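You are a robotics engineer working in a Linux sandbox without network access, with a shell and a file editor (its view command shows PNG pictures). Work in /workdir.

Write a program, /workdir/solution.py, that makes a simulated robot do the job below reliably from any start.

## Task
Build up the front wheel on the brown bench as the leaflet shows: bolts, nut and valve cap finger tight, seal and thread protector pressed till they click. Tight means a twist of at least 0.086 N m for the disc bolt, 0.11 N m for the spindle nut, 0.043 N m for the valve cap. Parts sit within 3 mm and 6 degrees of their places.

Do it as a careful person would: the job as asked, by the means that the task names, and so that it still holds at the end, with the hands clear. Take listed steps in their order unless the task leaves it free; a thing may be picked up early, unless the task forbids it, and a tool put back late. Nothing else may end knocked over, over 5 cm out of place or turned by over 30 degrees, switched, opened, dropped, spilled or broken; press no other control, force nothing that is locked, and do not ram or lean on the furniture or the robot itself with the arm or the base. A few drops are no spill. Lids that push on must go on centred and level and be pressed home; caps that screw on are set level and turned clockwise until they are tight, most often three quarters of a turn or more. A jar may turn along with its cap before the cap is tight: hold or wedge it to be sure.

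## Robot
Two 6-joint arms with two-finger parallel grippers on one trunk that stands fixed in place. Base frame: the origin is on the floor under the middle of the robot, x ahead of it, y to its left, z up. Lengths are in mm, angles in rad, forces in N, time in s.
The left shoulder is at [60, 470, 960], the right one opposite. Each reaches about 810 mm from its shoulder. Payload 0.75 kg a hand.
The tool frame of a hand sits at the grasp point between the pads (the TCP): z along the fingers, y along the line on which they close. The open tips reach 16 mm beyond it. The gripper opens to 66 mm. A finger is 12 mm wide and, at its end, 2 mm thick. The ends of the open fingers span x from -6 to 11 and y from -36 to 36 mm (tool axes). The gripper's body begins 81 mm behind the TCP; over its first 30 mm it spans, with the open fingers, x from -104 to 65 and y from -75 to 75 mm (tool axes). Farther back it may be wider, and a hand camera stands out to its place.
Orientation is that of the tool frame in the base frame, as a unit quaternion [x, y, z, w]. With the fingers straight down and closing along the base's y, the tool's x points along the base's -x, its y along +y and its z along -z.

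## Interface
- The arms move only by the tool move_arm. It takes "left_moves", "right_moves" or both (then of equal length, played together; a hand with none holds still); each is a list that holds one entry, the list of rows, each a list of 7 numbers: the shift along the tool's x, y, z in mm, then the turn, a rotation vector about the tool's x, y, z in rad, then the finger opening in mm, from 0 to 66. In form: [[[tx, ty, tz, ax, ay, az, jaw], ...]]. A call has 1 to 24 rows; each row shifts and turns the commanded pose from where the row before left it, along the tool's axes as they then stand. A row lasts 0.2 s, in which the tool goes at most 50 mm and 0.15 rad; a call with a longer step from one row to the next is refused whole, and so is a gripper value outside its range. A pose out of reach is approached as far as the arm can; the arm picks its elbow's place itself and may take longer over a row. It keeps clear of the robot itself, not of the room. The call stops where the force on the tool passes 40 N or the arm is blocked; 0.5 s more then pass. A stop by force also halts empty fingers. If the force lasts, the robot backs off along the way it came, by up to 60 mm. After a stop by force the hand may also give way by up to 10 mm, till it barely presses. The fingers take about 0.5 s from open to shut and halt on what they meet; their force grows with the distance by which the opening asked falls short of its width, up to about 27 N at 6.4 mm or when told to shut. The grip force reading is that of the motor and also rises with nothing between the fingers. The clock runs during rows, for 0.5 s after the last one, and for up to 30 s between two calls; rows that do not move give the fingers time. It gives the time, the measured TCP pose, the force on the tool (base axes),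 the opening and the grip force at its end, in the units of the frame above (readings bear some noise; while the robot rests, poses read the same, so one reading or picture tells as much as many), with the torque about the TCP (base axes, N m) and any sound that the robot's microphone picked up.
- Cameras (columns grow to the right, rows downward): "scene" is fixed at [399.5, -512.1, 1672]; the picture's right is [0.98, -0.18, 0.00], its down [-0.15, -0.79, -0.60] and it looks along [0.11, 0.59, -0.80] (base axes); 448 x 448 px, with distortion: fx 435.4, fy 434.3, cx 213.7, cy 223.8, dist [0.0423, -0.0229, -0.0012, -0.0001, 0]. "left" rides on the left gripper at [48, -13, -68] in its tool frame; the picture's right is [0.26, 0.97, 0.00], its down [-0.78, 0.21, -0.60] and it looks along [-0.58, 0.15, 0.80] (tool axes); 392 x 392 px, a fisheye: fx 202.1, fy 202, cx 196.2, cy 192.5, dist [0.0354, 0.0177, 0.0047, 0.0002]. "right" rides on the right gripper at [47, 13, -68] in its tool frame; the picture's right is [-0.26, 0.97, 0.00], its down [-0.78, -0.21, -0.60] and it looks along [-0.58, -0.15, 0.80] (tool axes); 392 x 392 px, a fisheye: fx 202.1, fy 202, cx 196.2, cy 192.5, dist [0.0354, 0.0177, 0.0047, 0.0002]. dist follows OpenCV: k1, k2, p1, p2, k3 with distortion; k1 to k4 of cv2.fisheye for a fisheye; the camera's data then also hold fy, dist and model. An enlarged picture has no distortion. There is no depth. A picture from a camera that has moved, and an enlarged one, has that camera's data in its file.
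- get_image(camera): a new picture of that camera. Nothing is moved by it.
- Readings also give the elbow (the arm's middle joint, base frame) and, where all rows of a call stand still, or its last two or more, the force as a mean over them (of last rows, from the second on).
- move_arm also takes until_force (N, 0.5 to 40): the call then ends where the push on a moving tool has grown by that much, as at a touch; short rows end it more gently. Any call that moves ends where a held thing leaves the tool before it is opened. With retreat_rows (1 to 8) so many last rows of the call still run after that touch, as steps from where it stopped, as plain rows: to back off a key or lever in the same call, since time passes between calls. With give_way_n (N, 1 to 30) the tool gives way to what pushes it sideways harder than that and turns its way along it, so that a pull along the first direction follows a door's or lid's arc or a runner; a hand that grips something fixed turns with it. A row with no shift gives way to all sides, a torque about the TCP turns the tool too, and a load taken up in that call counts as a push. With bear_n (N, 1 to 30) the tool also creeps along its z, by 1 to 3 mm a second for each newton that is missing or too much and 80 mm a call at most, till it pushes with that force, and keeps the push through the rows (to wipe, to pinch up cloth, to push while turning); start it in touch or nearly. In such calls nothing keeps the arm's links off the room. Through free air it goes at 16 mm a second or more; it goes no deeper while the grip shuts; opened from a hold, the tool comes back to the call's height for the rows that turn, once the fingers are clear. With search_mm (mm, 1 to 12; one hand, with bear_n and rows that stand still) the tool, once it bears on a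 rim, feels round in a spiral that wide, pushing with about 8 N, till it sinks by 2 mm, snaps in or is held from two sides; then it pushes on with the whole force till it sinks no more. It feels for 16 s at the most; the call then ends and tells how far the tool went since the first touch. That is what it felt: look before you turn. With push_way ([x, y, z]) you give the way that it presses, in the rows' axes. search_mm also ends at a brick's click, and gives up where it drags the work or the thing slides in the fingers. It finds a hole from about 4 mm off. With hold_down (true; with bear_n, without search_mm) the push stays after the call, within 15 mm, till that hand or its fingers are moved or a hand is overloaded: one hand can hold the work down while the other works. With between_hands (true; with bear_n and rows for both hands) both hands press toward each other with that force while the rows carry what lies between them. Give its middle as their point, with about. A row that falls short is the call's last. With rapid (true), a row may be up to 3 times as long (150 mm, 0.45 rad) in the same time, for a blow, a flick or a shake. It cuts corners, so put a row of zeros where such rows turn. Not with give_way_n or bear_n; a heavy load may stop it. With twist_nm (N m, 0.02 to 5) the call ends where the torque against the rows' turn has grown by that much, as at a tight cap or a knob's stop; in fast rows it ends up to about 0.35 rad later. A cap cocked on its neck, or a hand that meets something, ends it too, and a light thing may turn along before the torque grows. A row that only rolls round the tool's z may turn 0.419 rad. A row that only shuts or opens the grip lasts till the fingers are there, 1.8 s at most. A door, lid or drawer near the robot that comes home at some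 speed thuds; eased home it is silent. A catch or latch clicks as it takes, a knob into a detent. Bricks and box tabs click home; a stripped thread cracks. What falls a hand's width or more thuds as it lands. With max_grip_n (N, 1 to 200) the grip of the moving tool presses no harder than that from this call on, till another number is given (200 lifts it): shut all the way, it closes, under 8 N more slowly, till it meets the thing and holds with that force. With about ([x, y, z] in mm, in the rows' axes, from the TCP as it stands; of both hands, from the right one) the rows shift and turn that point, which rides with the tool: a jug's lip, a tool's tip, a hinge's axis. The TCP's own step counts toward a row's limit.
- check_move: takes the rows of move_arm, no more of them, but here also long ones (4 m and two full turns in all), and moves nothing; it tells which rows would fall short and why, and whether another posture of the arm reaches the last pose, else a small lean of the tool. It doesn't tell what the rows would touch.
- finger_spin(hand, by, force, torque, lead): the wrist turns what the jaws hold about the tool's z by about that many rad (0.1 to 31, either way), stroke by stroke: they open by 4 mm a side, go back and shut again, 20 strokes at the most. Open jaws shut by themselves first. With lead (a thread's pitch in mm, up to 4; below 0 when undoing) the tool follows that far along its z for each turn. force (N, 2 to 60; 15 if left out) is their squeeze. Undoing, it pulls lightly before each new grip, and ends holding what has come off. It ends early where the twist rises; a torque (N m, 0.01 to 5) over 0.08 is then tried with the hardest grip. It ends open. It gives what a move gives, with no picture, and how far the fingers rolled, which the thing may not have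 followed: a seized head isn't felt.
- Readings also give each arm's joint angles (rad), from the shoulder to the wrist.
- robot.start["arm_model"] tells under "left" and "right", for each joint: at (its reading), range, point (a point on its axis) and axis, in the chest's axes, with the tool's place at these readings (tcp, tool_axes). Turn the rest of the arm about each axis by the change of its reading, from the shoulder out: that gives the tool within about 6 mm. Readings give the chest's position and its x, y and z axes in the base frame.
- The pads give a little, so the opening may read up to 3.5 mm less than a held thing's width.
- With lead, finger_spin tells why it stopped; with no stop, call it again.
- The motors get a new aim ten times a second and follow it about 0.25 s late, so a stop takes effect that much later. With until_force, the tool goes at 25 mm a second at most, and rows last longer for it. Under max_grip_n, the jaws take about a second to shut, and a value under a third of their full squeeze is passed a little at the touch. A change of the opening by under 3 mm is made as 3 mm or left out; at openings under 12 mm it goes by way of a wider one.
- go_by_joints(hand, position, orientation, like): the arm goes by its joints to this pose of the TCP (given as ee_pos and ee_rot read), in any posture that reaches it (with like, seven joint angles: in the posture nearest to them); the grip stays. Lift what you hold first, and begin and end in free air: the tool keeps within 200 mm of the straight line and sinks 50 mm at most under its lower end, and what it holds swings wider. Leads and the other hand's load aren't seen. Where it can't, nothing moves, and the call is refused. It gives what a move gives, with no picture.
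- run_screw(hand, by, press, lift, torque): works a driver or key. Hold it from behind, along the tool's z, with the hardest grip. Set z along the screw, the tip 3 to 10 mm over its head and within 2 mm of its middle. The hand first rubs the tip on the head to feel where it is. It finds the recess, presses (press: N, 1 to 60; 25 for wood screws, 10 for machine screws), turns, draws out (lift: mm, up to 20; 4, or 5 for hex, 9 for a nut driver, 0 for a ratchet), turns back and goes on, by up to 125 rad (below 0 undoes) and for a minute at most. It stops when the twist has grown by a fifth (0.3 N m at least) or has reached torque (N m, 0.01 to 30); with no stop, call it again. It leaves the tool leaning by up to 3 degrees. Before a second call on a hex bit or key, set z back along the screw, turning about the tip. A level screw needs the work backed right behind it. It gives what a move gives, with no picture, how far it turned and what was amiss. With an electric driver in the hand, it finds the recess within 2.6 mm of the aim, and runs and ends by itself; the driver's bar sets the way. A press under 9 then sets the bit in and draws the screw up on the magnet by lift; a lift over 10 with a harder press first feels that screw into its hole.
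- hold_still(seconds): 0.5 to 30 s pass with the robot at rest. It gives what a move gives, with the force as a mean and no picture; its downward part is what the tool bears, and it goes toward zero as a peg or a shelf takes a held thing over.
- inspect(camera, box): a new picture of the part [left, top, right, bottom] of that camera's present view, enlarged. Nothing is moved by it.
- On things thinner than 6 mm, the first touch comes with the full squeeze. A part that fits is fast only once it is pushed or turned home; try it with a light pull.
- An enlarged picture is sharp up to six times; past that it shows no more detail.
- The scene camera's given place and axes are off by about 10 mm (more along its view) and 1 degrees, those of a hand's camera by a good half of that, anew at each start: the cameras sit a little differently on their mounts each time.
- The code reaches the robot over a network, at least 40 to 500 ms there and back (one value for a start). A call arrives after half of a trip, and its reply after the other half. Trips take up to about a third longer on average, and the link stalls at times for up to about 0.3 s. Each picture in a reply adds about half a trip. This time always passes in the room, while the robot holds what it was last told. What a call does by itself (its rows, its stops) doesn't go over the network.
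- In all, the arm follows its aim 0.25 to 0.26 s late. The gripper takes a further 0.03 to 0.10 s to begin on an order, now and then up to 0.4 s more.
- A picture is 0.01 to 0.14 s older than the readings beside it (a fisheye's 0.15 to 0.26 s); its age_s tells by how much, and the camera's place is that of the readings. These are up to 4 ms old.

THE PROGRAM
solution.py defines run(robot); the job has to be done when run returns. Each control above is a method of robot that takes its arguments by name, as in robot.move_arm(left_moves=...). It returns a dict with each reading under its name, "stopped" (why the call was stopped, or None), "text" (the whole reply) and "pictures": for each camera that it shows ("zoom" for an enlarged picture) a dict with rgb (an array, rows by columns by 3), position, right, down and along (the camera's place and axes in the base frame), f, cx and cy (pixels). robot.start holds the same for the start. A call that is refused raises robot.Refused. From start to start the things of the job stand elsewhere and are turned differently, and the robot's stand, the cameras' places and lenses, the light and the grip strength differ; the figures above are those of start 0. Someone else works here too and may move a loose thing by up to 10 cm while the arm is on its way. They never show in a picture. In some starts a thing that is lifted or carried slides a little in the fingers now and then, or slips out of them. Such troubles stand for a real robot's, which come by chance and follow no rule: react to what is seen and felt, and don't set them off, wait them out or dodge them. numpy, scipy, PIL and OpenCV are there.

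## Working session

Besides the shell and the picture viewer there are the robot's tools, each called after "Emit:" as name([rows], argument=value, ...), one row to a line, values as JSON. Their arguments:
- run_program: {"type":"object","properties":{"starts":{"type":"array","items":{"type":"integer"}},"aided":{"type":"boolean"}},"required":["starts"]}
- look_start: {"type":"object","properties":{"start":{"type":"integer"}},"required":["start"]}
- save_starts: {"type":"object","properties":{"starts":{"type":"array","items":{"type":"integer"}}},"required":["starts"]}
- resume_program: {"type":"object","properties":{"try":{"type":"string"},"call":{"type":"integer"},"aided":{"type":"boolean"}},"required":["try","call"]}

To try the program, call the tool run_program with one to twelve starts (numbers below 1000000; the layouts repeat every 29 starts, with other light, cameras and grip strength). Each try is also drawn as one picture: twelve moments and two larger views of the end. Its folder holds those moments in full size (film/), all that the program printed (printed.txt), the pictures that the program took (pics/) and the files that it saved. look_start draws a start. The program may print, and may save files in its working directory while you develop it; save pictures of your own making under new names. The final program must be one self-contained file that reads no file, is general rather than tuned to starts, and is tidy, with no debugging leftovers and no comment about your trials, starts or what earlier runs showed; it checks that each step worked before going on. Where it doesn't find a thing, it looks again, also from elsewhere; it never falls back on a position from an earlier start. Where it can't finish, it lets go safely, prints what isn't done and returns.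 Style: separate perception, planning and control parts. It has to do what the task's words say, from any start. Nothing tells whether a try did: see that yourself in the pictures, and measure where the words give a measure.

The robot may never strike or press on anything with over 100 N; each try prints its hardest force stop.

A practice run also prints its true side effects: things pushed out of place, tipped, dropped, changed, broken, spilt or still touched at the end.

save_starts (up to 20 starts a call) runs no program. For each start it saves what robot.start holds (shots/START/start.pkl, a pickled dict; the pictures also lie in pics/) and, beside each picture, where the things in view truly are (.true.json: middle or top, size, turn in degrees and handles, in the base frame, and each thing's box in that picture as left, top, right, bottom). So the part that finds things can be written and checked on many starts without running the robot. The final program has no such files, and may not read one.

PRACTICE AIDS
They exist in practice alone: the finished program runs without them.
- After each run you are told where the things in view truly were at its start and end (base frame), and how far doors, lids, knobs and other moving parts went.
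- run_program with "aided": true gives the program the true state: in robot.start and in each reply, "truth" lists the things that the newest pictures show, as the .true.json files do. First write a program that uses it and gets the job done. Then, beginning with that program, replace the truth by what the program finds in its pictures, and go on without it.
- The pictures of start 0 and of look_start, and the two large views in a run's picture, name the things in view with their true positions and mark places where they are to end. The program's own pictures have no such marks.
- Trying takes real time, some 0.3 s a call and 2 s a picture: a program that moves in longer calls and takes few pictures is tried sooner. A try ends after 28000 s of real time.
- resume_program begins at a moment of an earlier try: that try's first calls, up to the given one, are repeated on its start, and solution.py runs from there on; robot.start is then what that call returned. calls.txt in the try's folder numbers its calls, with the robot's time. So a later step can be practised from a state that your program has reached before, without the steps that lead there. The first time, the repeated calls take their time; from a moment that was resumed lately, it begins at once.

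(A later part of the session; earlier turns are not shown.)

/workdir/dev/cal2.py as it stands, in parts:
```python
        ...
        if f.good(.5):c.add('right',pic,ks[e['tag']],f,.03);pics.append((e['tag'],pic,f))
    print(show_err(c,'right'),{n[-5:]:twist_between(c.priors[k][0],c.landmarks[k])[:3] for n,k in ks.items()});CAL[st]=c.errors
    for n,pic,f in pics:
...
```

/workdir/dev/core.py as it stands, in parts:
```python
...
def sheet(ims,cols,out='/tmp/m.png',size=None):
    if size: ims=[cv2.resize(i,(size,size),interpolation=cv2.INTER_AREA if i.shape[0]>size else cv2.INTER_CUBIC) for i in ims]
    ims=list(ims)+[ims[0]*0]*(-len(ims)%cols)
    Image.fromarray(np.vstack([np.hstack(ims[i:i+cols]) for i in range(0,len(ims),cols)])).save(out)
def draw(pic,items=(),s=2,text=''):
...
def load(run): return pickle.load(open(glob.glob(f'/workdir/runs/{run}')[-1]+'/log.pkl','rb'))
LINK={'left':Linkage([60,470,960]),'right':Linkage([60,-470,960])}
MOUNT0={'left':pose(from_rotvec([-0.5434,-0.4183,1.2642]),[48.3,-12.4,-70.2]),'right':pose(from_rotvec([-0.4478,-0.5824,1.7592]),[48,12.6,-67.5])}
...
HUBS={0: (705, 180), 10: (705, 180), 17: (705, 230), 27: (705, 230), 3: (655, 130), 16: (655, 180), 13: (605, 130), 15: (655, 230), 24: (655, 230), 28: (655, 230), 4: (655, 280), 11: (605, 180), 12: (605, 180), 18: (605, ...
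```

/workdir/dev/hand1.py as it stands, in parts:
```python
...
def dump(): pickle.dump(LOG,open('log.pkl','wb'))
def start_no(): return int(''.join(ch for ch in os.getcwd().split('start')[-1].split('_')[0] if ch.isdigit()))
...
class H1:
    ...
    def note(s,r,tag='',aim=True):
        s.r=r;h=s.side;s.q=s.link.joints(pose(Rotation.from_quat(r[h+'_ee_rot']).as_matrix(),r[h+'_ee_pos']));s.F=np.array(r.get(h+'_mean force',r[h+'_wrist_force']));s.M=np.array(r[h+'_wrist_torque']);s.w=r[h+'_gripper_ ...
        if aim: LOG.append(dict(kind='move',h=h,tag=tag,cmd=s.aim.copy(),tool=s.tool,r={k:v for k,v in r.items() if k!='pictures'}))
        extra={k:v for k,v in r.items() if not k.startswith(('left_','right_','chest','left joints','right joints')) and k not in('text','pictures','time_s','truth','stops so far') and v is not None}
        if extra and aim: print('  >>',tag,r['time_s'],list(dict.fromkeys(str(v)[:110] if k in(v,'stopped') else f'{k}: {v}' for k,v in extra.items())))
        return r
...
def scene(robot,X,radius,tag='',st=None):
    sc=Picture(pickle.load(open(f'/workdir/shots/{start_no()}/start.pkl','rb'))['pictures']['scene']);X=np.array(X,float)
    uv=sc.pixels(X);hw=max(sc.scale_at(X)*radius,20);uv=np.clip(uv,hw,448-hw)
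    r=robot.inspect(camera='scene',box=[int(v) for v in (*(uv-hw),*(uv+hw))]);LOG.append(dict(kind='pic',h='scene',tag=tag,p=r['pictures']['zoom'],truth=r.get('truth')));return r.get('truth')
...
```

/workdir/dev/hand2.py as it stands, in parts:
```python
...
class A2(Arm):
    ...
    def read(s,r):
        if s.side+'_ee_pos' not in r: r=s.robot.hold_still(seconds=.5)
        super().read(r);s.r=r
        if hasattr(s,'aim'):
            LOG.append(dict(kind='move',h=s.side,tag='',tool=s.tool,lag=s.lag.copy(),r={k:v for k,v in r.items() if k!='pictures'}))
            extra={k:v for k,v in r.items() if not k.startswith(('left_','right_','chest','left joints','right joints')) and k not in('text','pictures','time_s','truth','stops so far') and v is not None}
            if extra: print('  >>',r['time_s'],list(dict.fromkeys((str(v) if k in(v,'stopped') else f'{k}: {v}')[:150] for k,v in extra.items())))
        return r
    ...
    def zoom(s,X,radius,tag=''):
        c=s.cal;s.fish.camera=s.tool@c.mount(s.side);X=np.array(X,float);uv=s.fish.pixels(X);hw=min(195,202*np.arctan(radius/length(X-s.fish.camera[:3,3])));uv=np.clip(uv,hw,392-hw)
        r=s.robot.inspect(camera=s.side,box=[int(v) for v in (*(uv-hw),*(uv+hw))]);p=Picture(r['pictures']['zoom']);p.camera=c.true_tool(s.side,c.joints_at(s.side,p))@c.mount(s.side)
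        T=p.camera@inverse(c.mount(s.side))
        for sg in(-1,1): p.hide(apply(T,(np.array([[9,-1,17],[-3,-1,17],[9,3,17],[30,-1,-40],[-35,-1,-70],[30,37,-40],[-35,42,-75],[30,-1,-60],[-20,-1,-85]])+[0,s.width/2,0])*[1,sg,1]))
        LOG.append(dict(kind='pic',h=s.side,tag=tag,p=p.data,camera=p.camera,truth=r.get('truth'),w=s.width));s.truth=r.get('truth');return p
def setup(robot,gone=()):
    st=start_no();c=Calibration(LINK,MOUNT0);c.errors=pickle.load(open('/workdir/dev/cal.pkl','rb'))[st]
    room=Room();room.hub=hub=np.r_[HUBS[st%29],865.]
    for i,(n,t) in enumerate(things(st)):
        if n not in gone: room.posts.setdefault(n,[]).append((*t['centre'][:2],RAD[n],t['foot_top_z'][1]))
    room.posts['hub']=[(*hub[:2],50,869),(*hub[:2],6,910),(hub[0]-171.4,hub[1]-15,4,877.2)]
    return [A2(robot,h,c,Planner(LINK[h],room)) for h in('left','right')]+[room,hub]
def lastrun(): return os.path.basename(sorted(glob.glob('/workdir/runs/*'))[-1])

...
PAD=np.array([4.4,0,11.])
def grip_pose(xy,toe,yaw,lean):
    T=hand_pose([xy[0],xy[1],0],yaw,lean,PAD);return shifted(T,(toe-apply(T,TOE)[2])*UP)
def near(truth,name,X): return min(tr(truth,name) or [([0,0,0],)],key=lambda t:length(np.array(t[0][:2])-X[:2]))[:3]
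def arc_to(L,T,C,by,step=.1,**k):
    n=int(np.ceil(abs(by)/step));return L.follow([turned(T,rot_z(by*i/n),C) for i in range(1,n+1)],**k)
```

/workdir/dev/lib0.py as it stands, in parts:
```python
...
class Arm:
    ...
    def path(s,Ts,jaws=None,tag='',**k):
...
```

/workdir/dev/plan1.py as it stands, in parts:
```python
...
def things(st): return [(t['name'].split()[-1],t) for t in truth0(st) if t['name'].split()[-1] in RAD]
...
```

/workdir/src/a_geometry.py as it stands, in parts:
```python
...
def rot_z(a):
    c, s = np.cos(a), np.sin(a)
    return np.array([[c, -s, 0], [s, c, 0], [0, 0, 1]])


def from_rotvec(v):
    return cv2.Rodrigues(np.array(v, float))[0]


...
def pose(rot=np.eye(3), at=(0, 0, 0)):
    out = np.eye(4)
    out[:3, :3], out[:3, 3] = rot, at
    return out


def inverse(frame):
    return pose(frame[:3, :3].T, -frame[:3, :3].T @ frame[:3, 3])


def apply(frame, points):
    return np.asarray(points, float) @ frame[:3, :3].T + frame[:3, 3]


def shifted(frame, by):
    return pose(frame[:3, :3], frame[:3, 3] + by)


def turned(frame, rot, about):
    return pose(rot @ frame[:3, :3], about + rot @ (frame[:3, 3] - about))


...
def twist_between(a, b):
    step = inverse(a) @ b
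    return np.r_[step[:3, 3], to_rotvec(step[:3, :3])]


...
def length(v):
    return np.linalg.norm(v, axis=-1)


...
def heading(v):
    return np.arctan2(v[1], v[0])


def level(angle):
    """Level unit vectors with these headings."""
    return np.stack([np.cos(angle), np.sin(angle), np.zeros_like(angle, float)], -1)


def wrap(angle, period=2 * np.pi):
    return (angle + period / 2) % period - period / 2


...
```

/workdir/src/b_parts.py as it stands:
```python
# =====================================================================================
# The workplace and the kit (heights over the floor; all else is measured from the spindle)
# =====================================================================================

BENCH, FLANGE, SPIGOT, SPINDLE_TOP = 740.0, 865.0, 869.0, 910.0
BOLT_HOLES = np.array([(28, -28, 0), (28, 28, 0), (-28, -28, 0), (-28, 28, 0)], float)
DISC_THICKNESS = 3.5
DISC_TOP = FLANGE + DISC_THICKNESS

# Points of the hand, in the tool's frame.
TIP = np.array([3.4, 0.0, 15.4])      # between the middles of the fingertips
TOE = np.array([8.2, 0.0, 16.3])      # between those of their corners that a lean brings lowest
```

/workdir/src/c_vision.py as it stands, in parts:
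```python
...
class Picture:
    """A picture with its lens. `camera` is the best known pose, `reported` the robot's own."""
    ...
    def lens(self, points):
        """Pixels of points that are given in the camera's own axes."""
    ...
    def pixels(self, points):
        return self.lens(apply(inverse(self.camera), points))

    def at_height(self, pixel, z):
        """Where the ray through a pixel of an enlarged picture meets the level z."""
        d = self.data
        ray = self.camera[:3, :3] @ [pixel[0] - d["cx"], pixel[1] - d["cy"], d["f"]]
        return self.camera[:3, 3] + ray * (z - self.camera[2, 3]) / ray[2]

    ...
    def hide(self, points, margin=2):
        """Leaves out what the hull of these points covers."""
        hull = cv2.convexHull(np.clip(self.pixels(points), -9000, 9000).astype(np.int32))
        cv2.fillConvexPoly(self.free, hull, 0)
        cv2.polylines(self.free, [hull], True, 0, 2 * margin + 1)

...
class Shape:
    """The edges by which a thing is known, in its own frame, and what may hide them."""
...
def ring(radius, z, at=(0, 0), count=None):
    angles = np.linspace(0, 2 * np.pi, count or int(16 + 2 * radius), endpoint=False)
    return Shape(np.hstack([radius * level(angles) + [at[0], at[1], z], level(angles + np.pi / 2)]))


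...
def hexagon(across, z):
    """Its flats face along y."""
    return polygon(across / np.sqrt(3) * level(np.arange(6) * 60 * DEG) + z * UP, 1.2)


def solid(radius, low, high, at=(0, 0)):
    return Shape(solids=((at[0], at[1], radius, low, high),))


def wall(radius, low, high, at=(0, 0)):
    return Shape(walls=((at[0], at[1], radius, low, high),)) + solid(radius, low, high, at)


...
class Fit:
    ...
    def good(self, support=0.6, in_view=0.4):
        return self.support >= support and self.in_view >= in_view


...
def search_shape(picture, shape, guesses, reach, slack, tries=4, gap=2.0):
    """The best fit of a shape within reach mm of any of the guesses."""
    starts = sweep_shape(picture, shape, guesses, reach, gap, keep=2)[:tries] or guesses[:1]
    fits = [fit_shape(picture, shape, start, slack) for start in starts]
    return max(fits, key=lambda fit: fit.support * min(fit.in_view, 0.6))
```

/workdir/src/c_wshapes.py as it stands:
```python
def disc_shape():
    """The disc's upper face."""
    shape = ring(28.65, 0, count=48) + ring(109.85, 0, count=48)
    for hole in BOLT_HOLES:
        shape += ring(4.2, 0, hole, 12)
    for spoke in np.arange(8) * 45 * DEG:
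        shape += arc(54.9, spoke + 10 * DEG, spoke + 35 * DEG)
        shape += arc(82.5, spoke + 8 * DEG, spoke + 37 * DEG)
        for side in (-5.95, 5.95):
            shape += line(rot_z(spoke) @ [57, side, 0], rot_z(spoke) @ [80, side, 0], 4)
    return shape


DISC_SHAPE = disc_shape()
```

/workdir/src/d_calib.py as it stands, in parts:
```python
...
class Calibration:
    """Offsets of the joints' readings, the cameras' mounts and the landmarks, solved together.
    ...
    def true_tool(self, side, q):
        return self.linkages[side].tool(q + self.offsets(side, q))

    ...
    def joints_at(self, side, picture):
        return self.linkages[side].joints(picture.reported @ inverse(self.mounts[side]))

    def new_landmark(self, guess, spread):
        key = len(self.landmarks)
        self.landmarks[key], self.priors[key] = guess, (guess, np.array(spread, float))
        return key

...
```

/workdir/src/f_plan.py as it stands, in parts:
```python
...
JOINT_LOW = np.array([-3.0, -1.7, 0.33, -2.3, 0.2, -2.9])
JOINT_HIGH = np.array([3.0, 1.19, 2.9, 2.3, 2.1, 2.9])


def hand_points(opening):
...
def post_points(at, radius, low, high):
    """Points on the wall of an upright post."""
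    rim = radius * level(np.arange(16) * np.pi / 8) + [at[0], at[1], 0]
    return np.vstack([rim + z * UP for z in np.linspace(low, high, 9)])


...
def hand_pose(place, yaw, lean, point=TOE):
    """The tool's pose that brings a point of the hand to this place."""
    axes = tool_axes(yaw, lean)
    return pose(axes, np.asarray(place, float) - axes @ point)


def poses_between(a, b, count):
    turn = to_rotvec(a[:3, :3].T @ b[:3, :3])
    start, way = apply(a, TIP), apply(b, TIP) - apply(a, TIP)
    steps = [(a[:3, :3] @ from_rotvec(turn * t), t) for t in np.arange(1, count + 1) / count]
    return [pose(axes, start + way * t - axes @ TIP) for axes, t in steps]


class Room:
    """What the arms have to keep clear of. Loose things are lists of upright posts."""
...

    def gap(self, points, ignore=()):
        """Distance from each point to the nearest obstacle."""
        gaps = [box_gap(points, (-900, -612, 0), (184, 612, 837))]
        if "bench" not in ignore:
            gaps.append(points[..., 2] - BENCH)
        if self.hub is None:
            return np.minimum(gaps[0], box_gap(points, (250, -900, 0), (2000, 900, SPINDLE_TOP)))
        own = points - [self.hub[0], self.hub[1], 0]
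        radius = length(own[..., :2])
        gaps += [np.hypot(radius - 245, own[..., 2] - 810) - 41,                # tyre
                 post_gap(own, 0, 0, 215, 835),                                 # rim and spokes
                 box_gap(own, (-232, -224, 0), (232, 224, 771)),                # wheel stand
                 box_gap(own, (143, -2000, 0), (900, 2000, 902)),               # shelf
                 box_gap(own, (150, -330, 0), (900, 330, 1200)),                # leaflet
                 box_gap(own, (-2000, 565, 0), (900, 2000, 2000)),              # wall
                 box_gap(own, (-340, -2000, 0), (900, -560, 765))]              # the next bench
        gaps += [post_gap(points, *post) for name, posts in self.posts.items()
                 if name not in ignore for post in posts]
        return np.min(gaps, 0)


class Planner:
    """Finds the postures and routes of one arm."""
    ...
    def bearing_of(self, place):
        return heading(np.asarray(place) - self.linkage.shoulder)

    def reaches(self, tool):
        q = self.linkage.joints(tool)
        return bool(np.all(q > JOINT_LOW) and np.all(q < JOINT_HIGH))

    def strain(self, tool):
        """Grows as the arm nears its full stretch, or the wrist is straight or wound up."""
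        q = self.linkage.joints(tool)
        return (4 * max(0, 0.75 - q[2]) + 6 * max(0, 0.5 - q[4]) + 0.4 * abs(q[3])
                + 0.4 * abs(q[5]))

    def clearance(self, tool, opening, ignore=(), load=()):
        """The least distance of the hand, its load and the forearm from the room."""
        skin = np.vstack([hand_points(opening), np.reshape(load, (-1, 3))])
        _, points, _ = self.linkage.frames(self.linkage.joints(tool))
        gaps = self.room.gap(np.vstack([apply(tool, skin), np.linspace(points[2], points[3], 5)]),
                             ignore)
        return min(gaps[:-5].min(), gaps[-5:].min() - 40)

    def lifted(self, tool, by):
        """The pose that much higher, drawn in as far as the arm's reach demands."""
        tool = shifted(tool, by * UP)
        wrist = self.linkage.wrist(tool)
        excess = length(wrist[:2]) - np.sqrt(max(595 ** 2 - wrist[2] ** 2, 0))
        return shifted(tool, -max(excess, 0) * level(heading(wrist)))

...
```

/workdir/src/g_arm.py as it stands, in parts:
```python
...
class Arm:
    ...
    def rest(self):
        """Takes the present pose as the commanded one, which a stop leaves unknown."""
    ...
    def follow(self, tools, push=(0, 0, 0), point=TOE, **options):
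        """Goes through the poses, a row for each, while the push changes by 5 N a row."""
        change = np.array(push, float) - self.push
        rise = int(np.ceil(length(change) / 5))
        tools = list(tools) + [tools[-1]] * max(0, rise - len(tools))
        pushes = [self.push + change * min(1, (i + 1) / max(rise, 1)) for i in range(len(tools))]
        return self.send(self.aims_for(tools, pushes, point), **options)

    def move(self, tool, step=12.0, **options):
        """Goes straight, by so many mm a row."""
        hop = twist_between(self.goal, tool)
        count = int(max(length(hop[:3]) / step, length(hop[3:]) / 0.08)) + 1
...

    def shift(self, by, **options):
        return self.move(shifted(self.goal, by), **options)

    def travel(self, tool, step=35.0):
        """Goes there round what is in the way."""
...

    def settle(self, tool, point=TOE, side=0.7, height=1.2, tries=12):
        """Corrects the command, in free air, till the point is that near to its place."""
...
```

```bash
cd /workdir && cat >> src/c_wshapes.py <<'E'
HUB_SHAPE = sum((ring(3.55, 0, hole, 14) for hole in BOLT_HOLES),
                ring(50, 0, count=80) + ring(5, 45, count=24) + wall(6, 8, 44) + solid(6, -20, 8)
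                + solid(28.5, 0, 4))


@dataclass(frozen=True, eq=False)
class Kind:
    """A small part. Its frame is in the middle of its underside, with any flats facing along y."""
    name: str
    shape: Shape
    width: float
    height: float
    toe: float              # height at which the fingers end when they hold it
    flats: bool = False
    squeeze: float = 0.0    # the opening that is asked for to hold it


TUBE = Kind("distance tube", ring(9.3, 60) + ring(6.8, 60) + wall(9.3, 0, 60) + ring(9.3, 0),
            18.6, 60, 46)
BEARING = Kind("ball bearing", ring(6.1, 12) + ring(9.5, 12) + ring(15.5, 12) + ring(18, 12),
               37, 12, 4.5)
SEAL = Kind("dust seal", ring(18.3, 7.5) + ring(10.9, 7.5) + ring(18.3, 0) + solid(18.3, 0, 7.5),
            36.6, 7.5, 2, squeeze=29)
BOLT = Kind("disc bolt", hexagon(12, 24) + ring(8.3, 15.3) + solid(6.5, 15.3, 24),
            12, 24, 17.5, flats=True)
COLLAR = Kind("short collar", ring(10.1, 21.5) + ring(6.4, 21.5) + wall(10.5, 0, 21.5)
              + ring(10.5, 0), 21, 21.5, 10)
WASHER = Kind("washer", ring(13, 2.5) + ring(6.4, 2.5), 26, 2.5, -2.5)
NUT = Kind("spindle nut", hexagon(19, 10) + ring(6.2, 10), 19, 10, 2.5, flats=True)
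CAP = Kind("valve cap", ring(4, 15.2) + wall(6, 0, 13.2) + ring(6, 0), 12, 15.2, 4)
PROTECTOR = Kind("thread protector", ring(6, 16) + wall(9.6, 0, 12.9) + ring(9.6, 0), 19.2, 16, 4)


@dataclass(eq=False)
class Part:
    """One of the things of a kind, with its pose as last seen."""
    kind: Kind
    pose: np.ndarray
    landmark: object = None

    @property
    def place(self):
        return self.pose[:3, 3]

    @property
    def middle(self):
        return apply(self.pose, self.kind.height / 2 * UP)

    @property
    def top(self):
        return apply(self.pose, self.kind.height * UP)


E
python3 - <<'E'
s=open('/workdir/src/c_wshapes.py').read()
s=s.replace("DISC_SHAPE = disc_shape()\n\n\nHUB","DISC_SHAPE = disc_shape()\nHUB");open('/workdir/src/c_wshapes.py','w').write(s)
s=open('/workdir/src/b_parts.py').read()
s=s.replace("brings lowest\n","brings lowest\nPAD = np.array([4.4, 0.0, 11.0])      # where the axis of a held part passes\n");open('/workdir/src/b_parts.py','w').write(s)
s=open('/workdir/src/f_plan.py').read()
s=s.replace('''def poses_between(''','''def grip_pose(axis, toe, yaw, lean):
    """The tool's pose with the pads at an upright axis and the toes at this height."""
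    tool = hand_pose([axis[0], axis[1], 0], yaw, lean, PAD)
    return shifted(tool, (toe - apply(tool, TOE)[2]) * UP)


def poses_round(tool, axis, angle, step=0.1):
    """The poses of a swing about an upright axis."""
    count = int(abs(angle) / step) + 1
    return [turned(tool, rot_z(angle * (i + 1) / count), axis) for i in range(count)]


def yaw_of(tool):
    return heading(np.cross(tool[:3, 1], UP))


def poses_between(''')
s=s.replace('''    def gap(self, points, ignore=()):''','''    def note(self, part):
        self.posts[part] = [(*part.place[:2], 0.55 * part.kind.width, part.top[2])]

    def gap(self, points, ignore=()):''')
s=s.replace('''    def lifted(''','''    def grasp(self, kind, place, leans, turn=None, ignore=()):
        """The merit and the pose of the best grip on an upright part; turn is that of its flats."""
        best, bearing = (-np.inf, None), self.bearing_of(place)
        yaws = bearing + np.arange(-100, 101, 10) * DEG
        if kind.flats and turn is not None:
            yaws = bearing + wrap(turn - bearing, 60 * DEG) + np.arange(-2, 3) * 60 * DEG
        for lean, yaw in product(leans, yaws):
            tool = grip_pose(place, place[2] + kind.toe, yaw, lean)
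            if self.reaches(tool) and self.reaches(shifted(tool, 40 * UP)):
                merit = -4 * self.strain(tool) - 6 * abs(lean - leans[0])
                if merit + ROOMY > best[0]:
                    gap = self.clearance(tool, kind.width + 12, ("bench", *ignore))
                    if gap > 3 and merit + min(gap, ROOMY) > best[0]:
                        best = merit + min(gap, ROOMY), tool
        return best

    def lifted(''')
s=s.replace('''2.1, 2.9])
''','''2.1, 2.9])
ROOMY = 18.0    # more clearance than this makes a grip no better
''')
s+='''def handover_spot(giver, taker, kind, lean, ignore):
    """A free place on the bench where one arm can set a part down and the other take it."""
    room, best = taker.room, (-np.inf, None)
    for x, y in product(np.arange(-305, -90, 15), np.arange(-420, -100, 15)):
        place = np.array([room.hub[0] + x, room.hub[1] + y, BENCH])
        if room.gap(place + 3 * UP, ("bench", *ignore)) > 35:
            merit = taker.grasp(kind, place, [lean], ignore=ignore)[0]
            if merit > best[0]:
                merit = min(merit, giver.grasp(kind, place, [10 * DEG], ignore=ignore)[0])
                best = max(best, (merit, place), key=lambda option: option[0])
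    return best[1]


'''
open('/workdir/src/f_plan.py','w').write(s)
s=open('/workdir/dev/hand2.py').read()
a=s.index('PAD=');b=s.index('def near');open('/workdir/dev/hand2.py','w').write(s[:a]+s[b:])
E
cd dev; cat > plan2.py <<'E'
from hand2 import *
KINDS={'tube':TUBE,'bearing':BEARING,'seal':SEAL,'bolt':BOLT,'collar':COLLAR,'washer':WASHER,'nut':NUT,'cap':CAP,'protector':PROTECTOR}
def true_parts(st): return [Part(KINDS[n],pose(rot_z((t['yaw']+90)*DEG),[*t['centre'][:2],{'bolt':746,'washer':754}.get(n,740)])) for n,t in things(st) if n in KINDS]
def true_room(st):
    room=Room();room.hub=hub=np.r_[HUBS[st%29],865.];parts=true_parts(st)
    for p in parts: room.note(p)
    room.posts['hub']=[(*hub[:2],50,869),(*hub[:2],6,910),(hub[0]-171.4,hub[1]-15,4,877.2)]
    return room,hub,parts
if __name__=='__main__':
  for st in range(29):
    room,hub,parts=true_room(st);PL,PR=[Planner(LINK[h],room) for h in('left','right')];b=PL.bearing_of(hub)
    lean=next(l for l in np.arange(10,56,5)*DEG if all(PL.reaches(grip_pose(hub+8*level(b),z,b+y*DEG,l)) for z,y in((970,0),(915,32))))
    t0=time.time();out=[]
    for p in parts:
        l=PL.grasp(p.kind,p.place,[lean if p.kind is not CAP else 0]+list(np.arange(lean if p.kind is not CAP else 0,46*DEG,5*DEG)),heading(p.pose[:3,0]),[p]);r=PR.grasp(p.kind,p.place,np.array([10,0,20,30,40,50])*DEG,heading(p.pose[:3,0]),[p])
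        ln=lambda T:round(np.arccos(-T[2,2])/DEG)
        out.append(p.kind.name.split()[-1][:3]+':'+(f'L{l[0]:.0f}@{ln(l[1])}' if l[1] is not None else f'R{r[0]:.0f}@{ln(r[1])}' if r[1] is not None else 'NONE'))
    print(st,round(lean/DEG),*[o for o in out if 'R' not in o or not o.endswith('@10') or int(o.split('R')[1].split('@')[0])<10],(handover_spot(PR,PL,SEAL,lean,[])-hub)[:2],round(time.time()-t0,1))
E
python3 plan2.py
```

```text
0 50 was:L14@50 nut:L1@50 pro:L13@50 cap:L11@20 [-305. -150.] 0.8
1 10 col:L11@15 was:L15@10 sea:L16@30 bol:R15@0 nut:NONE pro:L11@20 cap:R5@20 [-275. -225.] 1.3
2 15 tub:L15@40 col:L18@15 was:L18@15 sea:L16@25 cap:L14@15 [-215. -300.] 1.0
3 40 col:R17@0 was:L18@40 sea:R17@0 pro:L13@40 cap:L13@20 [-290. -240.] 0.6
4 25 tub:R15@30 bea:L15@40 col:L17@35 was:L17@25 sea:L18@25 bol:L12@35 bol:L2@45 nut:R14@30 pro:L13@25 cap:L12@20 [-305. -330.] 0.9
5 10 tub:L16@30 was:L18@10 sea:L18@10 bol:L14@30 bol:L6@35 bol:L4@40 nut:L17@10 pro:NONE cap:L12@20 [-245. -285.] 0.8
6 10 col:R15@20 was:L16@10 sea:L6@45 bol:R16@0 bol:R16@0 nut:L15@20 pro:NONE cap:NONE [-260. -330.] 1.4
7 10 tub:R13@40 bea:R17@20 col:L16@20 was:L18@10 sea:L15@25 bol:R16@0 nut:L13@15 pro:L13@15 cap:L5@0 [-215. -285.] 1.1
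8 10 tub:R17@0 col:L13@15 was:L18@10 sea:L16@30 bol:R11@0 bol:R12@0 nut:R6@10 pro:L11@25 cap:R3@30 [-290. -240.] 1.4
9 10 bea:L14@35 col:R11@30 was:L18@10 sea:L18@10 bol:L16@15 bol:L14@25 bol:L9@35 bol:L3@35 nut:NONE cap:L12@15 [-305. -270.] 1.4
10 50 was:L14@50 bol:R15@0 nut:L13@50 cap:R13@20 [-305. -195.] 0.5
11 20 tub:R17@20 bea:R17@0 col:L13@45 was:L9@40 sea:L16@30 nut:L14@20 pro:L5@35 cap:L13@20 [-305. -270.] 0.8
12 20 tub:R17@20 col:L4@20 sea:L17@30 nut:NONE pro:L1@35 cap:L13@20 [-305. -270.] 1.0
13 25 tub:R16@30 col:L4@25 was:L17@30 nut:NONE pro:L13@25 cap:L13@20 [-305. -225.] 0.9
14 15 bea:R11@20 col:L15@15 was:L18@15 sea:L16@35 nut:L5@45 pro:L14@15 cap:L13@25 [-305. -330.] 1.0
15 25 bea:R-3@50 col:R17@20 was:L18@25 sea:L12@45 nut:R16@20 pro:L13@25 cap:L12@20 [-305. -330.] 0.9
16 30 bea:R17@20 was:L16@30 sea:L17@35 nut:R13@30 pro:L13@30 cap:L8@40 [-305. -180.] 0.9
17 40 tub:R15@40 bea:L13@45 col:L14@40 nut:R16@20 pro:L13@40 cap:L12@25 [-230. -300.] 0.9
18 20 tub:R15@40 col:L16@40 was:L17@25 bol:R16@0 nut:R11@20 cap:L14@15 [-305. -255.] 0.8
19 10 bea:R-1@40 col:L17@20 was:L18@10 sea:L18@10 bol:L15@30 bol:L6@35 bol:L-1@45 nut:NONE pro:L13@15 cap:L11@20 [-305. -270.] 1.1
20 15 tub:L16@30 bea:R16@20 col:L17@20 sea:L8@20 nut:L16@20 pro:L9@35 cap:L12@20 [-305. -285.] 1.0
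21 10 tub:R15@40 bea:R16@20 col:L16@30 was:L15@10 sea:L18@10 bol:L12@40 bol:L1@40 bol:L-0@45 nut:NONE pro:L8@15 cap:L1@0 [-200. -345.] 1.4
22 10 bea:R16@20 was:L18@10 sea:L12@40 bol:L15@35 bol:L4@40 nut:NONE pro:L12@20 cap:L16@0 [-215. -300.] 1.0
23 10 tub:R17@20 bea:L7@45 col:R16@20 was:L15@10 sea:L17@15 bol:R16@0 nut:R15@20 pro:L12@15 cap:L1@10 [-260. -285.] 1.1
24 25 tub:L17@35 bea:R17@20 was:L18@25 sea:L2@40 nut:L4@30 pro:L14@25 cap:L10@30 [-290. -255.] 1.1
25 10 bea:L1@45 col:R16@20 was:L12@10 sea:L17@10 bol:L16@25 bol:L12@45 nut:NONE pro:L14@10 cap:L4@0 [-215. -300.] 1.0
26 10 tub:L15@35 bea:L10@40 col:L14@25 was:L18@10 sea:L14@30 nut:L12@10 pro:NONE cap:NONE [-245. -330.] 1.2
27 40 bea:R16@30 col:R17@20 was:L16@40 sea:L16@40 bol:R11@0 bol:R14@0 nut:NONE cap:L13@20 [-260. -285.] 0.7
28 25 tub:L17@35 bea:R17@20 col:R14@0 was:L18@25 sea:L18@25 nut:R2@20 pro:L13@25 cap:L13@20 [-305. -225.] 0.9
```

```bash
cd /workdir && cat > src/e_sight.py <<'E'
# =====================================================================================
# Perception: looking at things with a hand's camera
# =====================================================================================

FINGER_HULL = np.array([[9, -1, 17], [-3, -1, 17], [9, 3, 17], [30, 0, -40], [-35, 0, -70],
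                        [30, 37, -40], [-35, 42, -75], [30, 0, -60], [-20, 0, -85]], float)
STANDING = [6, 6, 2.5, 0.02, 0.02, 0.1]     # how far a standing part may be from where it's sought
IN_HAND = [3, 0.7, 3, 0.04, 0.15, 0.04]


class Eye:
    """The camera on one hand."""

    def __init__(self, robot, arm):
        self.robot, self.arm, self.side = robot, arm, arm.side
        self.calibration = arm.calibration
        self.lens = Picture(robot.get_image(camera=self.side)["pictures"][self.side])

    def aimed(self, picture):
        """The picture with its camera's pose by the latest calibration."""
        joints = self.calibration.joints_at(self.side, picture)
        picture.camera = (self.calibration.true_tool(self.side, joints)
                          @ self.calibration.mount(self.side))
        return picture

    def look(self, point, radius):
        """An enlarged picture of what lies round this point, with the fingers left out."""
        mount, size = self.calibration.mount(self.side), self.lens.size
        self.lens.camera = self.arm.tool @ mount
        half = self.lens.data["f"] * np.arctan(radius / length(point - self.lens.camera[:3, 3]))
        half = np.clip(half, size / 12, size / 2 - 1)
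        middle = np.clip(self.lens.pixels(point), half, size - half)
        box = [int(v) for v in (*(middle - half), *(middle + half))]
        picture = self.aimed(Picture(self.robot.inspect(camera=self.side, box=box)["pictures"]["zoom"]))
        for side in (-1, 1):
            hull = (FINGER_HULL + [0, self.arm.width / 2, 0]) * [1, side, 1]
            picture.hide(apply(picture.camera @ inverse(mount), hull))
        return picture

    def check_standing(self, part, reach):
        """Looks for a part near its last place; a sighting refines that and the calibration."""
        kind = part.kind
        picture = self.look(part.middle, 0.6 * max(kind.width, kind.height) + reach + 8)
        turns = np.arange(-3, 3) * 10 * DEG if kind.flats else [0]
        fit = search_shape(picture, kind.shape, [part.pose @ pose(rot_z(a)) for a in turns], reach,
                           STANDING)
        if not fit.good(0.55):
            return False
        top = picture.at_height(picture.pixels(apply(fit.pose, kind.height * UP)), part.top[2])
        if part.landmark is None or length(top - part.top) > 4:
            upright = pose(rot_z(heading(fit.pose[:3, 0])), top - kind.height * UP)
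            part.landmark = self.calibration.new_landmark(upright, [9, 9, 0.4, 0.01, 0.01, 0.1])
        self.calibration.add(self.side, picture, part.landmark, fit, size_doubt=0.02)
        part.pose = self.calibration.landmarks[part.landmark]
        return True

    def check_held(self, kind, hold):
        """The pose in the tool's frame of a part that was last known to have this one, or None."""
        expected = self.arm.tool @ hold
        picture = self.look(apply(expected, kind.height / 2 * UP),
                            0.6 * max(kind.width, kind.height) + 12)
        grip = self.arm.at(PAD)
        guesses = [shifted(turned(expected, from_rotvec(a * DEG * expected[:3, 1]), grip), z * UP)
                   for a, z in product((0, -8, 8), (0, -3, 3))]
        fit = search_shape(picture, kind.shape, guesses, 3, IN_HAND)
        return inverse(self.arm.tool) @ fit.pose if fit.good(0.55, 0.3) else None


E
cat > src/h_handling.py <<'E'
# =====================================================================================
# Control: taking, carrying and setting down the small parts
# =====================================================================================

class Trouble(Exception):
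    """A step didn't work."""


class Hand:
    """An arm with its camera and what it holds."""

    def __init__(self, arm, eye):
        self.arm, self.eye, self.planner, self.room = arm, eye, arm.planner, arm.planner.room
        self.part, self.hold = None, None

    def grasp_for(self, part, leans):
        return self.planner.grasp(part.kind, part.place, leans, heading(part.pose[:3, 0]), [part])

    def go(self, tool):
        stopped = self.arm.travel(tool)
        if stopped:
            raise Trouble(f"the {self.arm.side} arm was stopped on its way: {stopped}")

    def hover(self, part, leans, height, reach):
        """Stands over the grip on a part and looks at it from there."""
        tool = self.grasp_for(part, leans)[1]
        if tool is None:
            raise Trouble(f"no free way to the {part.kind.name}")
        near = length(twist_between(self.arm.goal, tool) * [1, 1, 1, 200, 200, 200]) < 100
        (self.arm.move if near else self.go)(self.planner.lifted(tool, height))
        if not self.eye.check_standing(part, reach):
            raise Trouble(f"the {part.kind.name} isn't where it was")
        self.room.note(part)
        yaw, lean = yaw_of(tool), np.arccos(-tool[2, 2])
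        if part.kind.flats:
            yaw += wrap(heading(part.pose[:3, 0]) - yaw, 60 * DEG)
        return grip_pose(part.place, part.place[2] + part.kind.toe, yaw, lean)

    def take(self, part, leans):
        arm, kind = self.arm, part.kind
        arm.jaw, part.landmark = kind.width + 12, None
        above = kind.height - kind.toe + 7
        self.hover(part, leans, above + 55, 22)
        tool = self.hover(part, leans, above, 5)
        arm.settle(shifted(tool, above * UP), PAD, side=1.5, height=1.5)
        arm.move(shifted(tool, UP), step=5)
        arm.settle(tool, PAD, side=1.0, height=0.8, tries=5)
        arm.grip(kind.squeeze)
        self.hold = inverse(arm.tool) @ pose(rot_z(yaw_of(tool)), part.place)
        self.hold[1, 3] = 0
        self.part, arm.load = part, apply(self.hold, post_points((0, 0), kind.width / 2, 0, 1)[:16])
        del self.room.posts[part]
        arm.shift(25 * UP, step=5)
        self.check_grip()

    def check_grip(self):
        kind = self.part.kind
        if not max(kind.width - 5, kind.squeeze + 0.5) < self.arm.width < kind.width + 3:
            raise Trouble(f"the {kind.name} isn't in the fingers")

    def see_hold(self):
        self.check_grip()
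        seen = self.eye.check_held(self.part.kind, self.hold)
        if seen is not None:
            self.hold = seen

    def tool_for(self, place, yaw):
        """The tool's pose in which the held part stands upright at this place."""
        return pose(rot_z(yaw), place) @ inverse(self.hold)

    def put(self, place, drop_in=0.0, ignore=()):
        """Sets the held part down; drop_in is how deep it goes into what takes it."""
        arm, part = self.arm, self.part
        tool = self.planner.grasp(part.kind, place, [np.arccos(-self.hold[2, 2])], None, ignore)[1]
        if tool is None:
            raise Trouble(f"no way to set the {part.kind.name} down")
        yaw = yaw_of(tool)
        self.go(shifted(tool, (drop_in + 15) * UP))
        self.see_hold()
        tool = self.tool_for(place, yaw)
        arm.settle(shifted(tool, (drop_in + 5) * UP), self.hold[:3, 3], side=1.0)
        arm.move(shifted(tool, -UP), step=3)
        part.pose = pose(rot_z(yaw), place)
        self.room.note(part)
        self.let_go()

    def let_go(self):
        kind = self.part.kind
        self.arm.grip(kind.width + 9)
        self.part, self.arm.load = None, ()
        self.arm.move(self.planner.lifted(self.arm.goal, kind.height - kind.toe + 15), step=8)


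E
cat > dev/hand3.py <<'E'
from plan2 import *
import core
_ss=core.search_shape;FITS=[]
def _search(picture,shape,*a,**k):
    f=_ss(picture,shape,*a,**k)
    for e in LOG[::-1]:
        if e['kind']=='pic' and e['p'] is picture.data: e.setdefault('fits',[]).append((shape.edges,shape.walls,shape.solids,f.from_camera,f.support));e['free']=picture.free>.5;break
    return f
core.search_shape=search_shape=_search
class E3(Eye):
    def look(s,X,r):
        p=super().look(X,r);LOG.append(dict(kind='pic',h=s.side,tag=sys._getframe(1).f_code.co_name.replace('check_',''),p=p.data,camera=p.camera,w=s.arm.width));return p
def setup3(robot,gone=()):
    st=start_no();c=Calibration(LINK,MOUNT0);c.errors=pickle.load(open('/workdir/dev/cal.pkl','rb'))[st]
    room,hub,parts=true_room(st)
    for p in parts:
        if p.kind in gone: del room.posts[p]
    arms=[A2(robot,h,c,Planner(LINK[h],room)) for h in('left','right')]
    for a in arms: a.jaw=min(66,a.width);a.rest()
    return [Hand(a,E3(robot,a)) for a in arms]+[room,hub,{k:[p for p in parts if p.kind is k] for k in KINDS.values()}]
def guarded(f):
    def run(robot):
        try: f(robot)
        except Exception:
            import traceback;print(traceback.format_exc()[-700:])
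        dump()
    return run
E
cat > dev/show.py <<'E'
from core import *
run=sys.argv[1] if sys.argv[1]!='last' else os.path.basename(sorted(glob.glob('/workdir/runs/*'))[-1])
tags=[t for t in sys.argv[4:] if ':' not in t];sl=[t for t in sys.argv[4:] if ':' in t]
ims=[];L=[];t=0
for e in load(run+'*'):
    if e['kind']=='move': t=e['r']['time_s']
    if e['kind']=='pic' and (not tags or e['tag'] in tags): L.append((t,e))
if sl: L=eval('L['+sl[0]+']')
for t,e in L:
    p=Picture(e['p']);F=e.get('fits',[])[-1:]
    if 'free' in e: p.free=e['free'].astype(np.float32)
    im=draw(p,[(Shape(*f[:3]),p.camera@f[3]) for f in F],1)
    im=cv2.resize(im,(int(sys.argv[3]),)*2,interpolation=cv2.INTER_AREA);cv2.putText(im,f"{t:.0f} {e['h'][0]} {e['tag']} "+' '.join('%.2f'%f[4] for f in F),(2,12),0,.4,(255,255,0));ims.append(im)
sheet(ims,int(sys.argv[2]))
E
cat > solution.py <<'E'
import sys; sys.path.insert(0,'/workdir/dev')
from hand3 import *
@guarded
def run(robot):
    HL,HR,room,hub,parts=setup3(robot,[TUBE,BEARING,SEAL]);room.posts['hub'].append((*hub[:2],110,869));L=HL.arm
    lean=35*DEG;col=parts[COLLAR][0];bolt=parts[BOLT][3];RL=np.array([10,0,20,30])*DEG
    spot=handover_spot(HR.planner,HL.planner,SEAL,lean,[col]);print(spot)
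    HR.take(col,RL);HR.put(spot);HR.eye.check_standing(col,6);print(col.place)
    HR.take(bolt,RL);h=HR.hold;HR.put(col.place+7.5*UP,14,[col]);print(twist_between(h,HR.hold));HR.go(hand_pose([330,-520,950],-.2,.1))
    del room.posts[col];HL.take(bolt,[lean]);h=HL.hold
    C=hub+[-28,-28,0];HL.go(HL.tool_for(C+15*UP,0));HL.see_hold();print(twist_between(h,HL.hold));held=HL.hold;B=HL.tool_for(C,0)
    print(L.settle(shifted(B,7*UP),held[:3,3],.5));L.zoom(C,25,'over')
    def st(tag): print(tag,L.at(held[:3,3])-C,L.force,L.torque,L.width,round(yaw_of(L.tool)/DEG,1),near(scene(robot,C+10*UP,30,tag),'disc bolt',C))
    for z in(3,0,-3,-6): L.move(shifted(B,z*UP),step=1.5);st('in')
    z=L.at(held[:3,3])[2]-865;L.zoom(C,25,'in')
    for i in range(3):
        T=shifted(B,z*UP);arc_to(L,T,C,-60*DEG,push=-3*UP);st('turned');z=L.at(held[:3,3])[2]-865
        T=turned(shifted(B,z*UP),rot_z(-60*DEG),C);L.move(T);L.grip(20);arc_to(L,shifted(T,2*UP),C,60*DEG);L.settle(shifted(B,z*UP),PAD,1,1,3);L.zoom(C+12*UP,25,'back');print(near(L.truth,'disc bolt',C));L.grip(0)
E
```

```text
(no output)
```

Emit:
resume_program(try="028_start8", call=418, aided=true)

```text
start 8: the program ran to its end; ended at 734 s after 129 calls; force stops 0; side effects: none; picture: runs/030_start8/film.png
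truly, at the start (base frame, mm): long distance tube middle [300.0, -269.0, 770.0], turned 74.0 degrees; ball bearing middle [439.0, -153.0, 746.0], turned 160.0 degrees; brake disc middle [373.0, 676.0, 758.0], turned -84.0 degrees; short collar middle [355.0, -80.0, 751.0], turned 10.0 degrees; spindle washer middle [302.0, -63.0, 755.0], turned -100.0 degrees; dust seal middle [308.0, -161.0, 744.0], turned -71.0 degrees; disc bolt middle [287.0, -224.0, 758.0], turned -89.0 degrees; disc bolt middle [327.0, -224.0, 758.0], turned -89.0 degrees; disc bolt middle [367.0, -223.0, 758.0], turned -89.0 degrees; disc bolt middle [407.0, -222.0, 758.0], turned -89.0 degrees; spindle nut middle [360.0, -39.0, 745.0], turned -104.0 degrees; thread protector middle [256.0, 509.0, 748.0], turned -107.0 degrees; valve cap middle [245.0, 95.0, 748.0], turned -94.0 degrees; washer peg middle [302.0, -63.0, 749.0], turned -100.0 degrees; bench wheel middle [555.0, 230.0, 826.0], turned -90.0 degrees; bolt block middle [347.0, -223.0, 750.0], turned -89.0 degrees
truly, at the end (base frame, mm): brake disc middle [555.0, 230.0, 867.0], turned -180.0 degrees; short collar middle [356.0, -144.0, 751.0], turned 3.0 degrees; spindle washer middle [302.0, -63.0, 755.0], turned -100.0 degrees; dust seal middle [555.0, 230.0, 866.0], turned -56.0 degrees; disc bolt middle [284.0, -224.0, 758.0], turned -91.0 degrees; disc bolt middle [324.0, -225.0, 758.0], turned -91.0 degrees; disc bolt middle [364.0, -225.0, 758.0], turned -91.0 degrees; disc bolt middle [512.0, 223.0, 796.0], turned 36.0 degrees; spindle nut middle [360.0, -39.0, 745.0], turned -104.0 degrees; thread protector middle [256.0, 509.0, 748.0], turned -107.0 degrees; valve cap middle [245.0, 95.0, 748.0], turned -94.0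 degrees; bench wheel middle [555.0, 230.0, 826.0], turned -90.0 degrees; green lead middle [329.0, -499.0, 743.0]; green plug middle [426.0, -522.0, 746.0], turned -90.0 degrees; green plug middle [426.0, -476.0, 746.0], turned -90.0 degrees; white plug middle [426.0, -574.0, 746.0], turned -90.0 degrees
[ 355. -145.  740.]
[ 358.07 -148.55  739.98]
[0. 0. 0. 0. 0. 0.]
[0. 0. 0. 0. 0. 0.]
False
in [ 0.4  -0.83  5.87] [ 0.  -0.2  4. ] [0.14 0.15 0.17] 8.4 0.1 ([510.0, 205.0, 885.0], 57.0, 2)
in [ 1.02 -0.65  3.46] [ 1.1 -0.5  4.7] [0.14 0.19 0.18] 8.4 0.2 ([510.0, 205.0, 883.0], 57.0, 2)
in [ 1.   -0.73  0.73] [-1.7  0.5  5.2] [0.13 0.19 0.18] 8.4 0.0 ([510.0, 205.0, 880.0], 57.0, 2)
in [ 2.29 -1.42  0.75] [-0.7 -0.6  7.8] [0.18 0.25 0.17] 8.4 -0.1 ([511.0, 205.0, 880.0], 56.0, 1)
turned [-1.92 -3.42  3.17] [-11.7   3.6   5.1] [ 0.1  -0.16  0.09] 8.1 -60.3 ([511.0, 214.0, 880.0], -6.0, 3)
([512.0, 223.0, 796.0], 36.0, 73)
turned [-0.59  2.9  -1.73] [-11.    2.7   0.7] [ 0.05 -0.2   0.03] 0.0 -60.3 ([512.0, 223.0, 796.0], 36.0, 73)
([512.0, 223.0, 796.0], 36.0, 73)
turned [-0.54  0.94 -6.37] [-11.9   2.7   2.6] [ 0.04 -0.21  0.09] 0.0 -60.2 ([512.0, 223.0, 796.0], 36.0, 73)
([512.0, 223.0, 796.0], 36.0, 73)
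```

```bash
cd /workdir/dev && python3 show.py last 6 220
```

```text
(no output)
```

View /tmp/m.png

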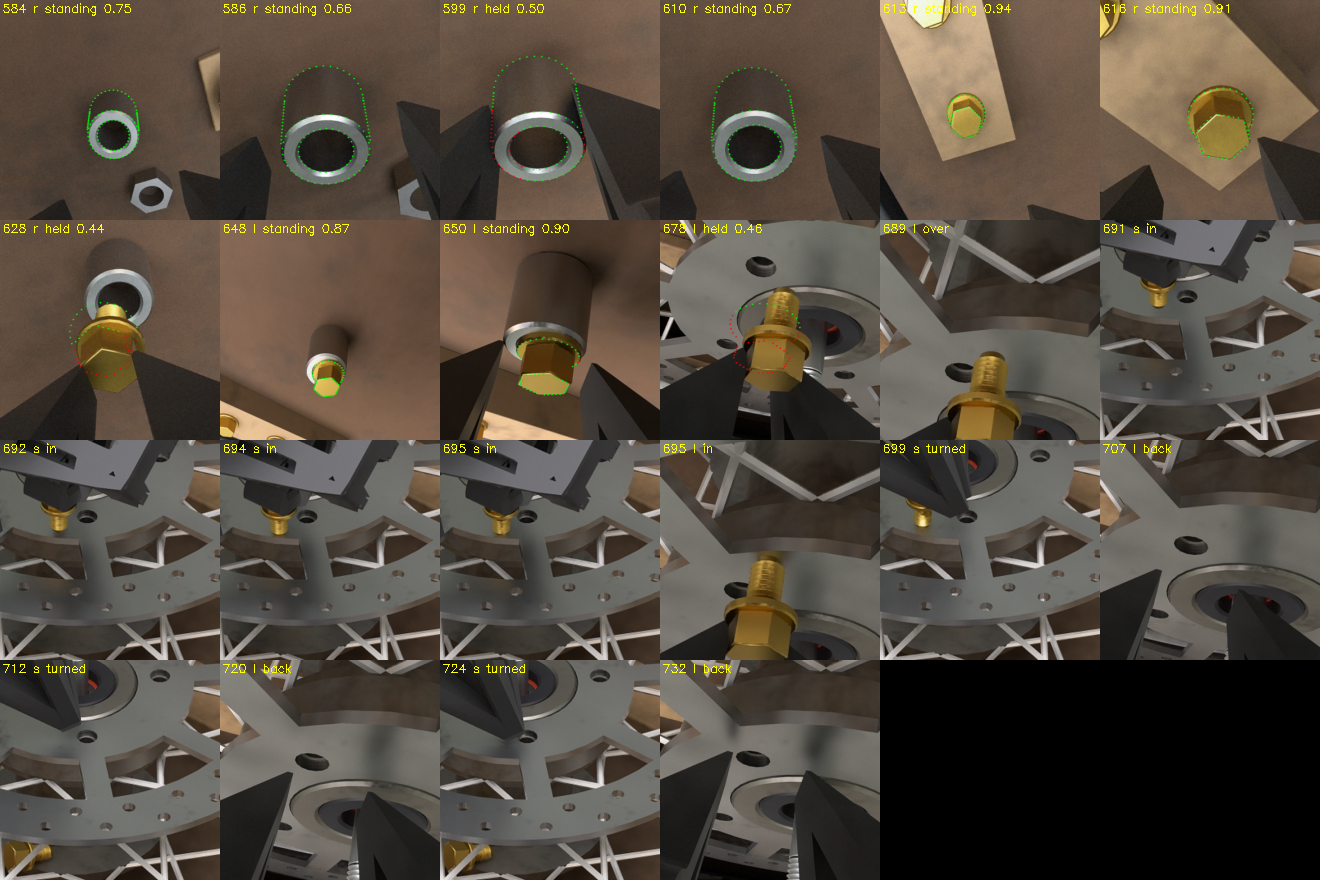

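```bash
cd /workdir/dev && sed -i "s/;CAL\[st\]=c.errors/;CAL[st]=c.errors;pickle.dump(c,open(f'\/workdir\/dev\/cal_{st}.pkl','wb'))/" cal2.py && python3 cal2.py >/dev/null && ls *.pkl && sed -i "s/c=Calibration(LINK,MOUNT0);c.errors=pickle.load(open('\/workdir\/dev\/cal.pkl','rb'))\[st\]/c=pickle.load(open(f'\/workdir\/dev\/cal_{st}.pkl','rb'))/" hand3.py && sed -i "s/lag=s.lag.copy(),/lag=s.lag.copy(),aim=s.linkage.joints(s.aim),q=s.joints,way=s.way.copy(),/" hand2.py && cd .. && cp solution.py dev/exp030.py && cat > solution.py <<'E'
import sys; sys.path.insert(0,'/workdir/dev')
from hand3 import *
@guarded
def run(robot):
    room=Room();room.hub=np.r_[HUBS[start_no()%29],865.];L=A2(robot,'left',Calibration(LINK,MOUNT0),Planner(LINK['left'],room));rng=np.random.default_rng(start_no());D=[]
    def rec(q0): D.append((L.linkage.joints(L.aim),L.joints,q0,L.way.copy()))
    for i in range(14):
        while 1:
            b=rng.uniform(-.7,0);C=LINK['left'].shoulder*[1,1,0]+rng.uniform(430,690)*level(b);T=grip_pose(C,rng.uniform(960,975),b+rng.uniform(10,50)*DEG,rng.uniform(5,55)*DEG)
            if all(L.planner.reaches(t) for t in [T]+poses_round(T,C,-1.05)) and L.planner.clearance(T,66)>45: break
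        q=L.joints;L.travel(T);rec(q)
        for a in(-60,60,-30,-30,60):
            q=L.joints;L.follow(poses_round(L.goal,C,a*DEG));rec(q)
        for d in (-4*UP,8*UP,4*level(b),-8*level(b)): q=L.joints;L.shift(d);rec(q)
    pickle.dump(D,open('d.pkl','wb'))
E
```

```text
cal.pkl
cal_0.pkl
cal_8.pkl
```

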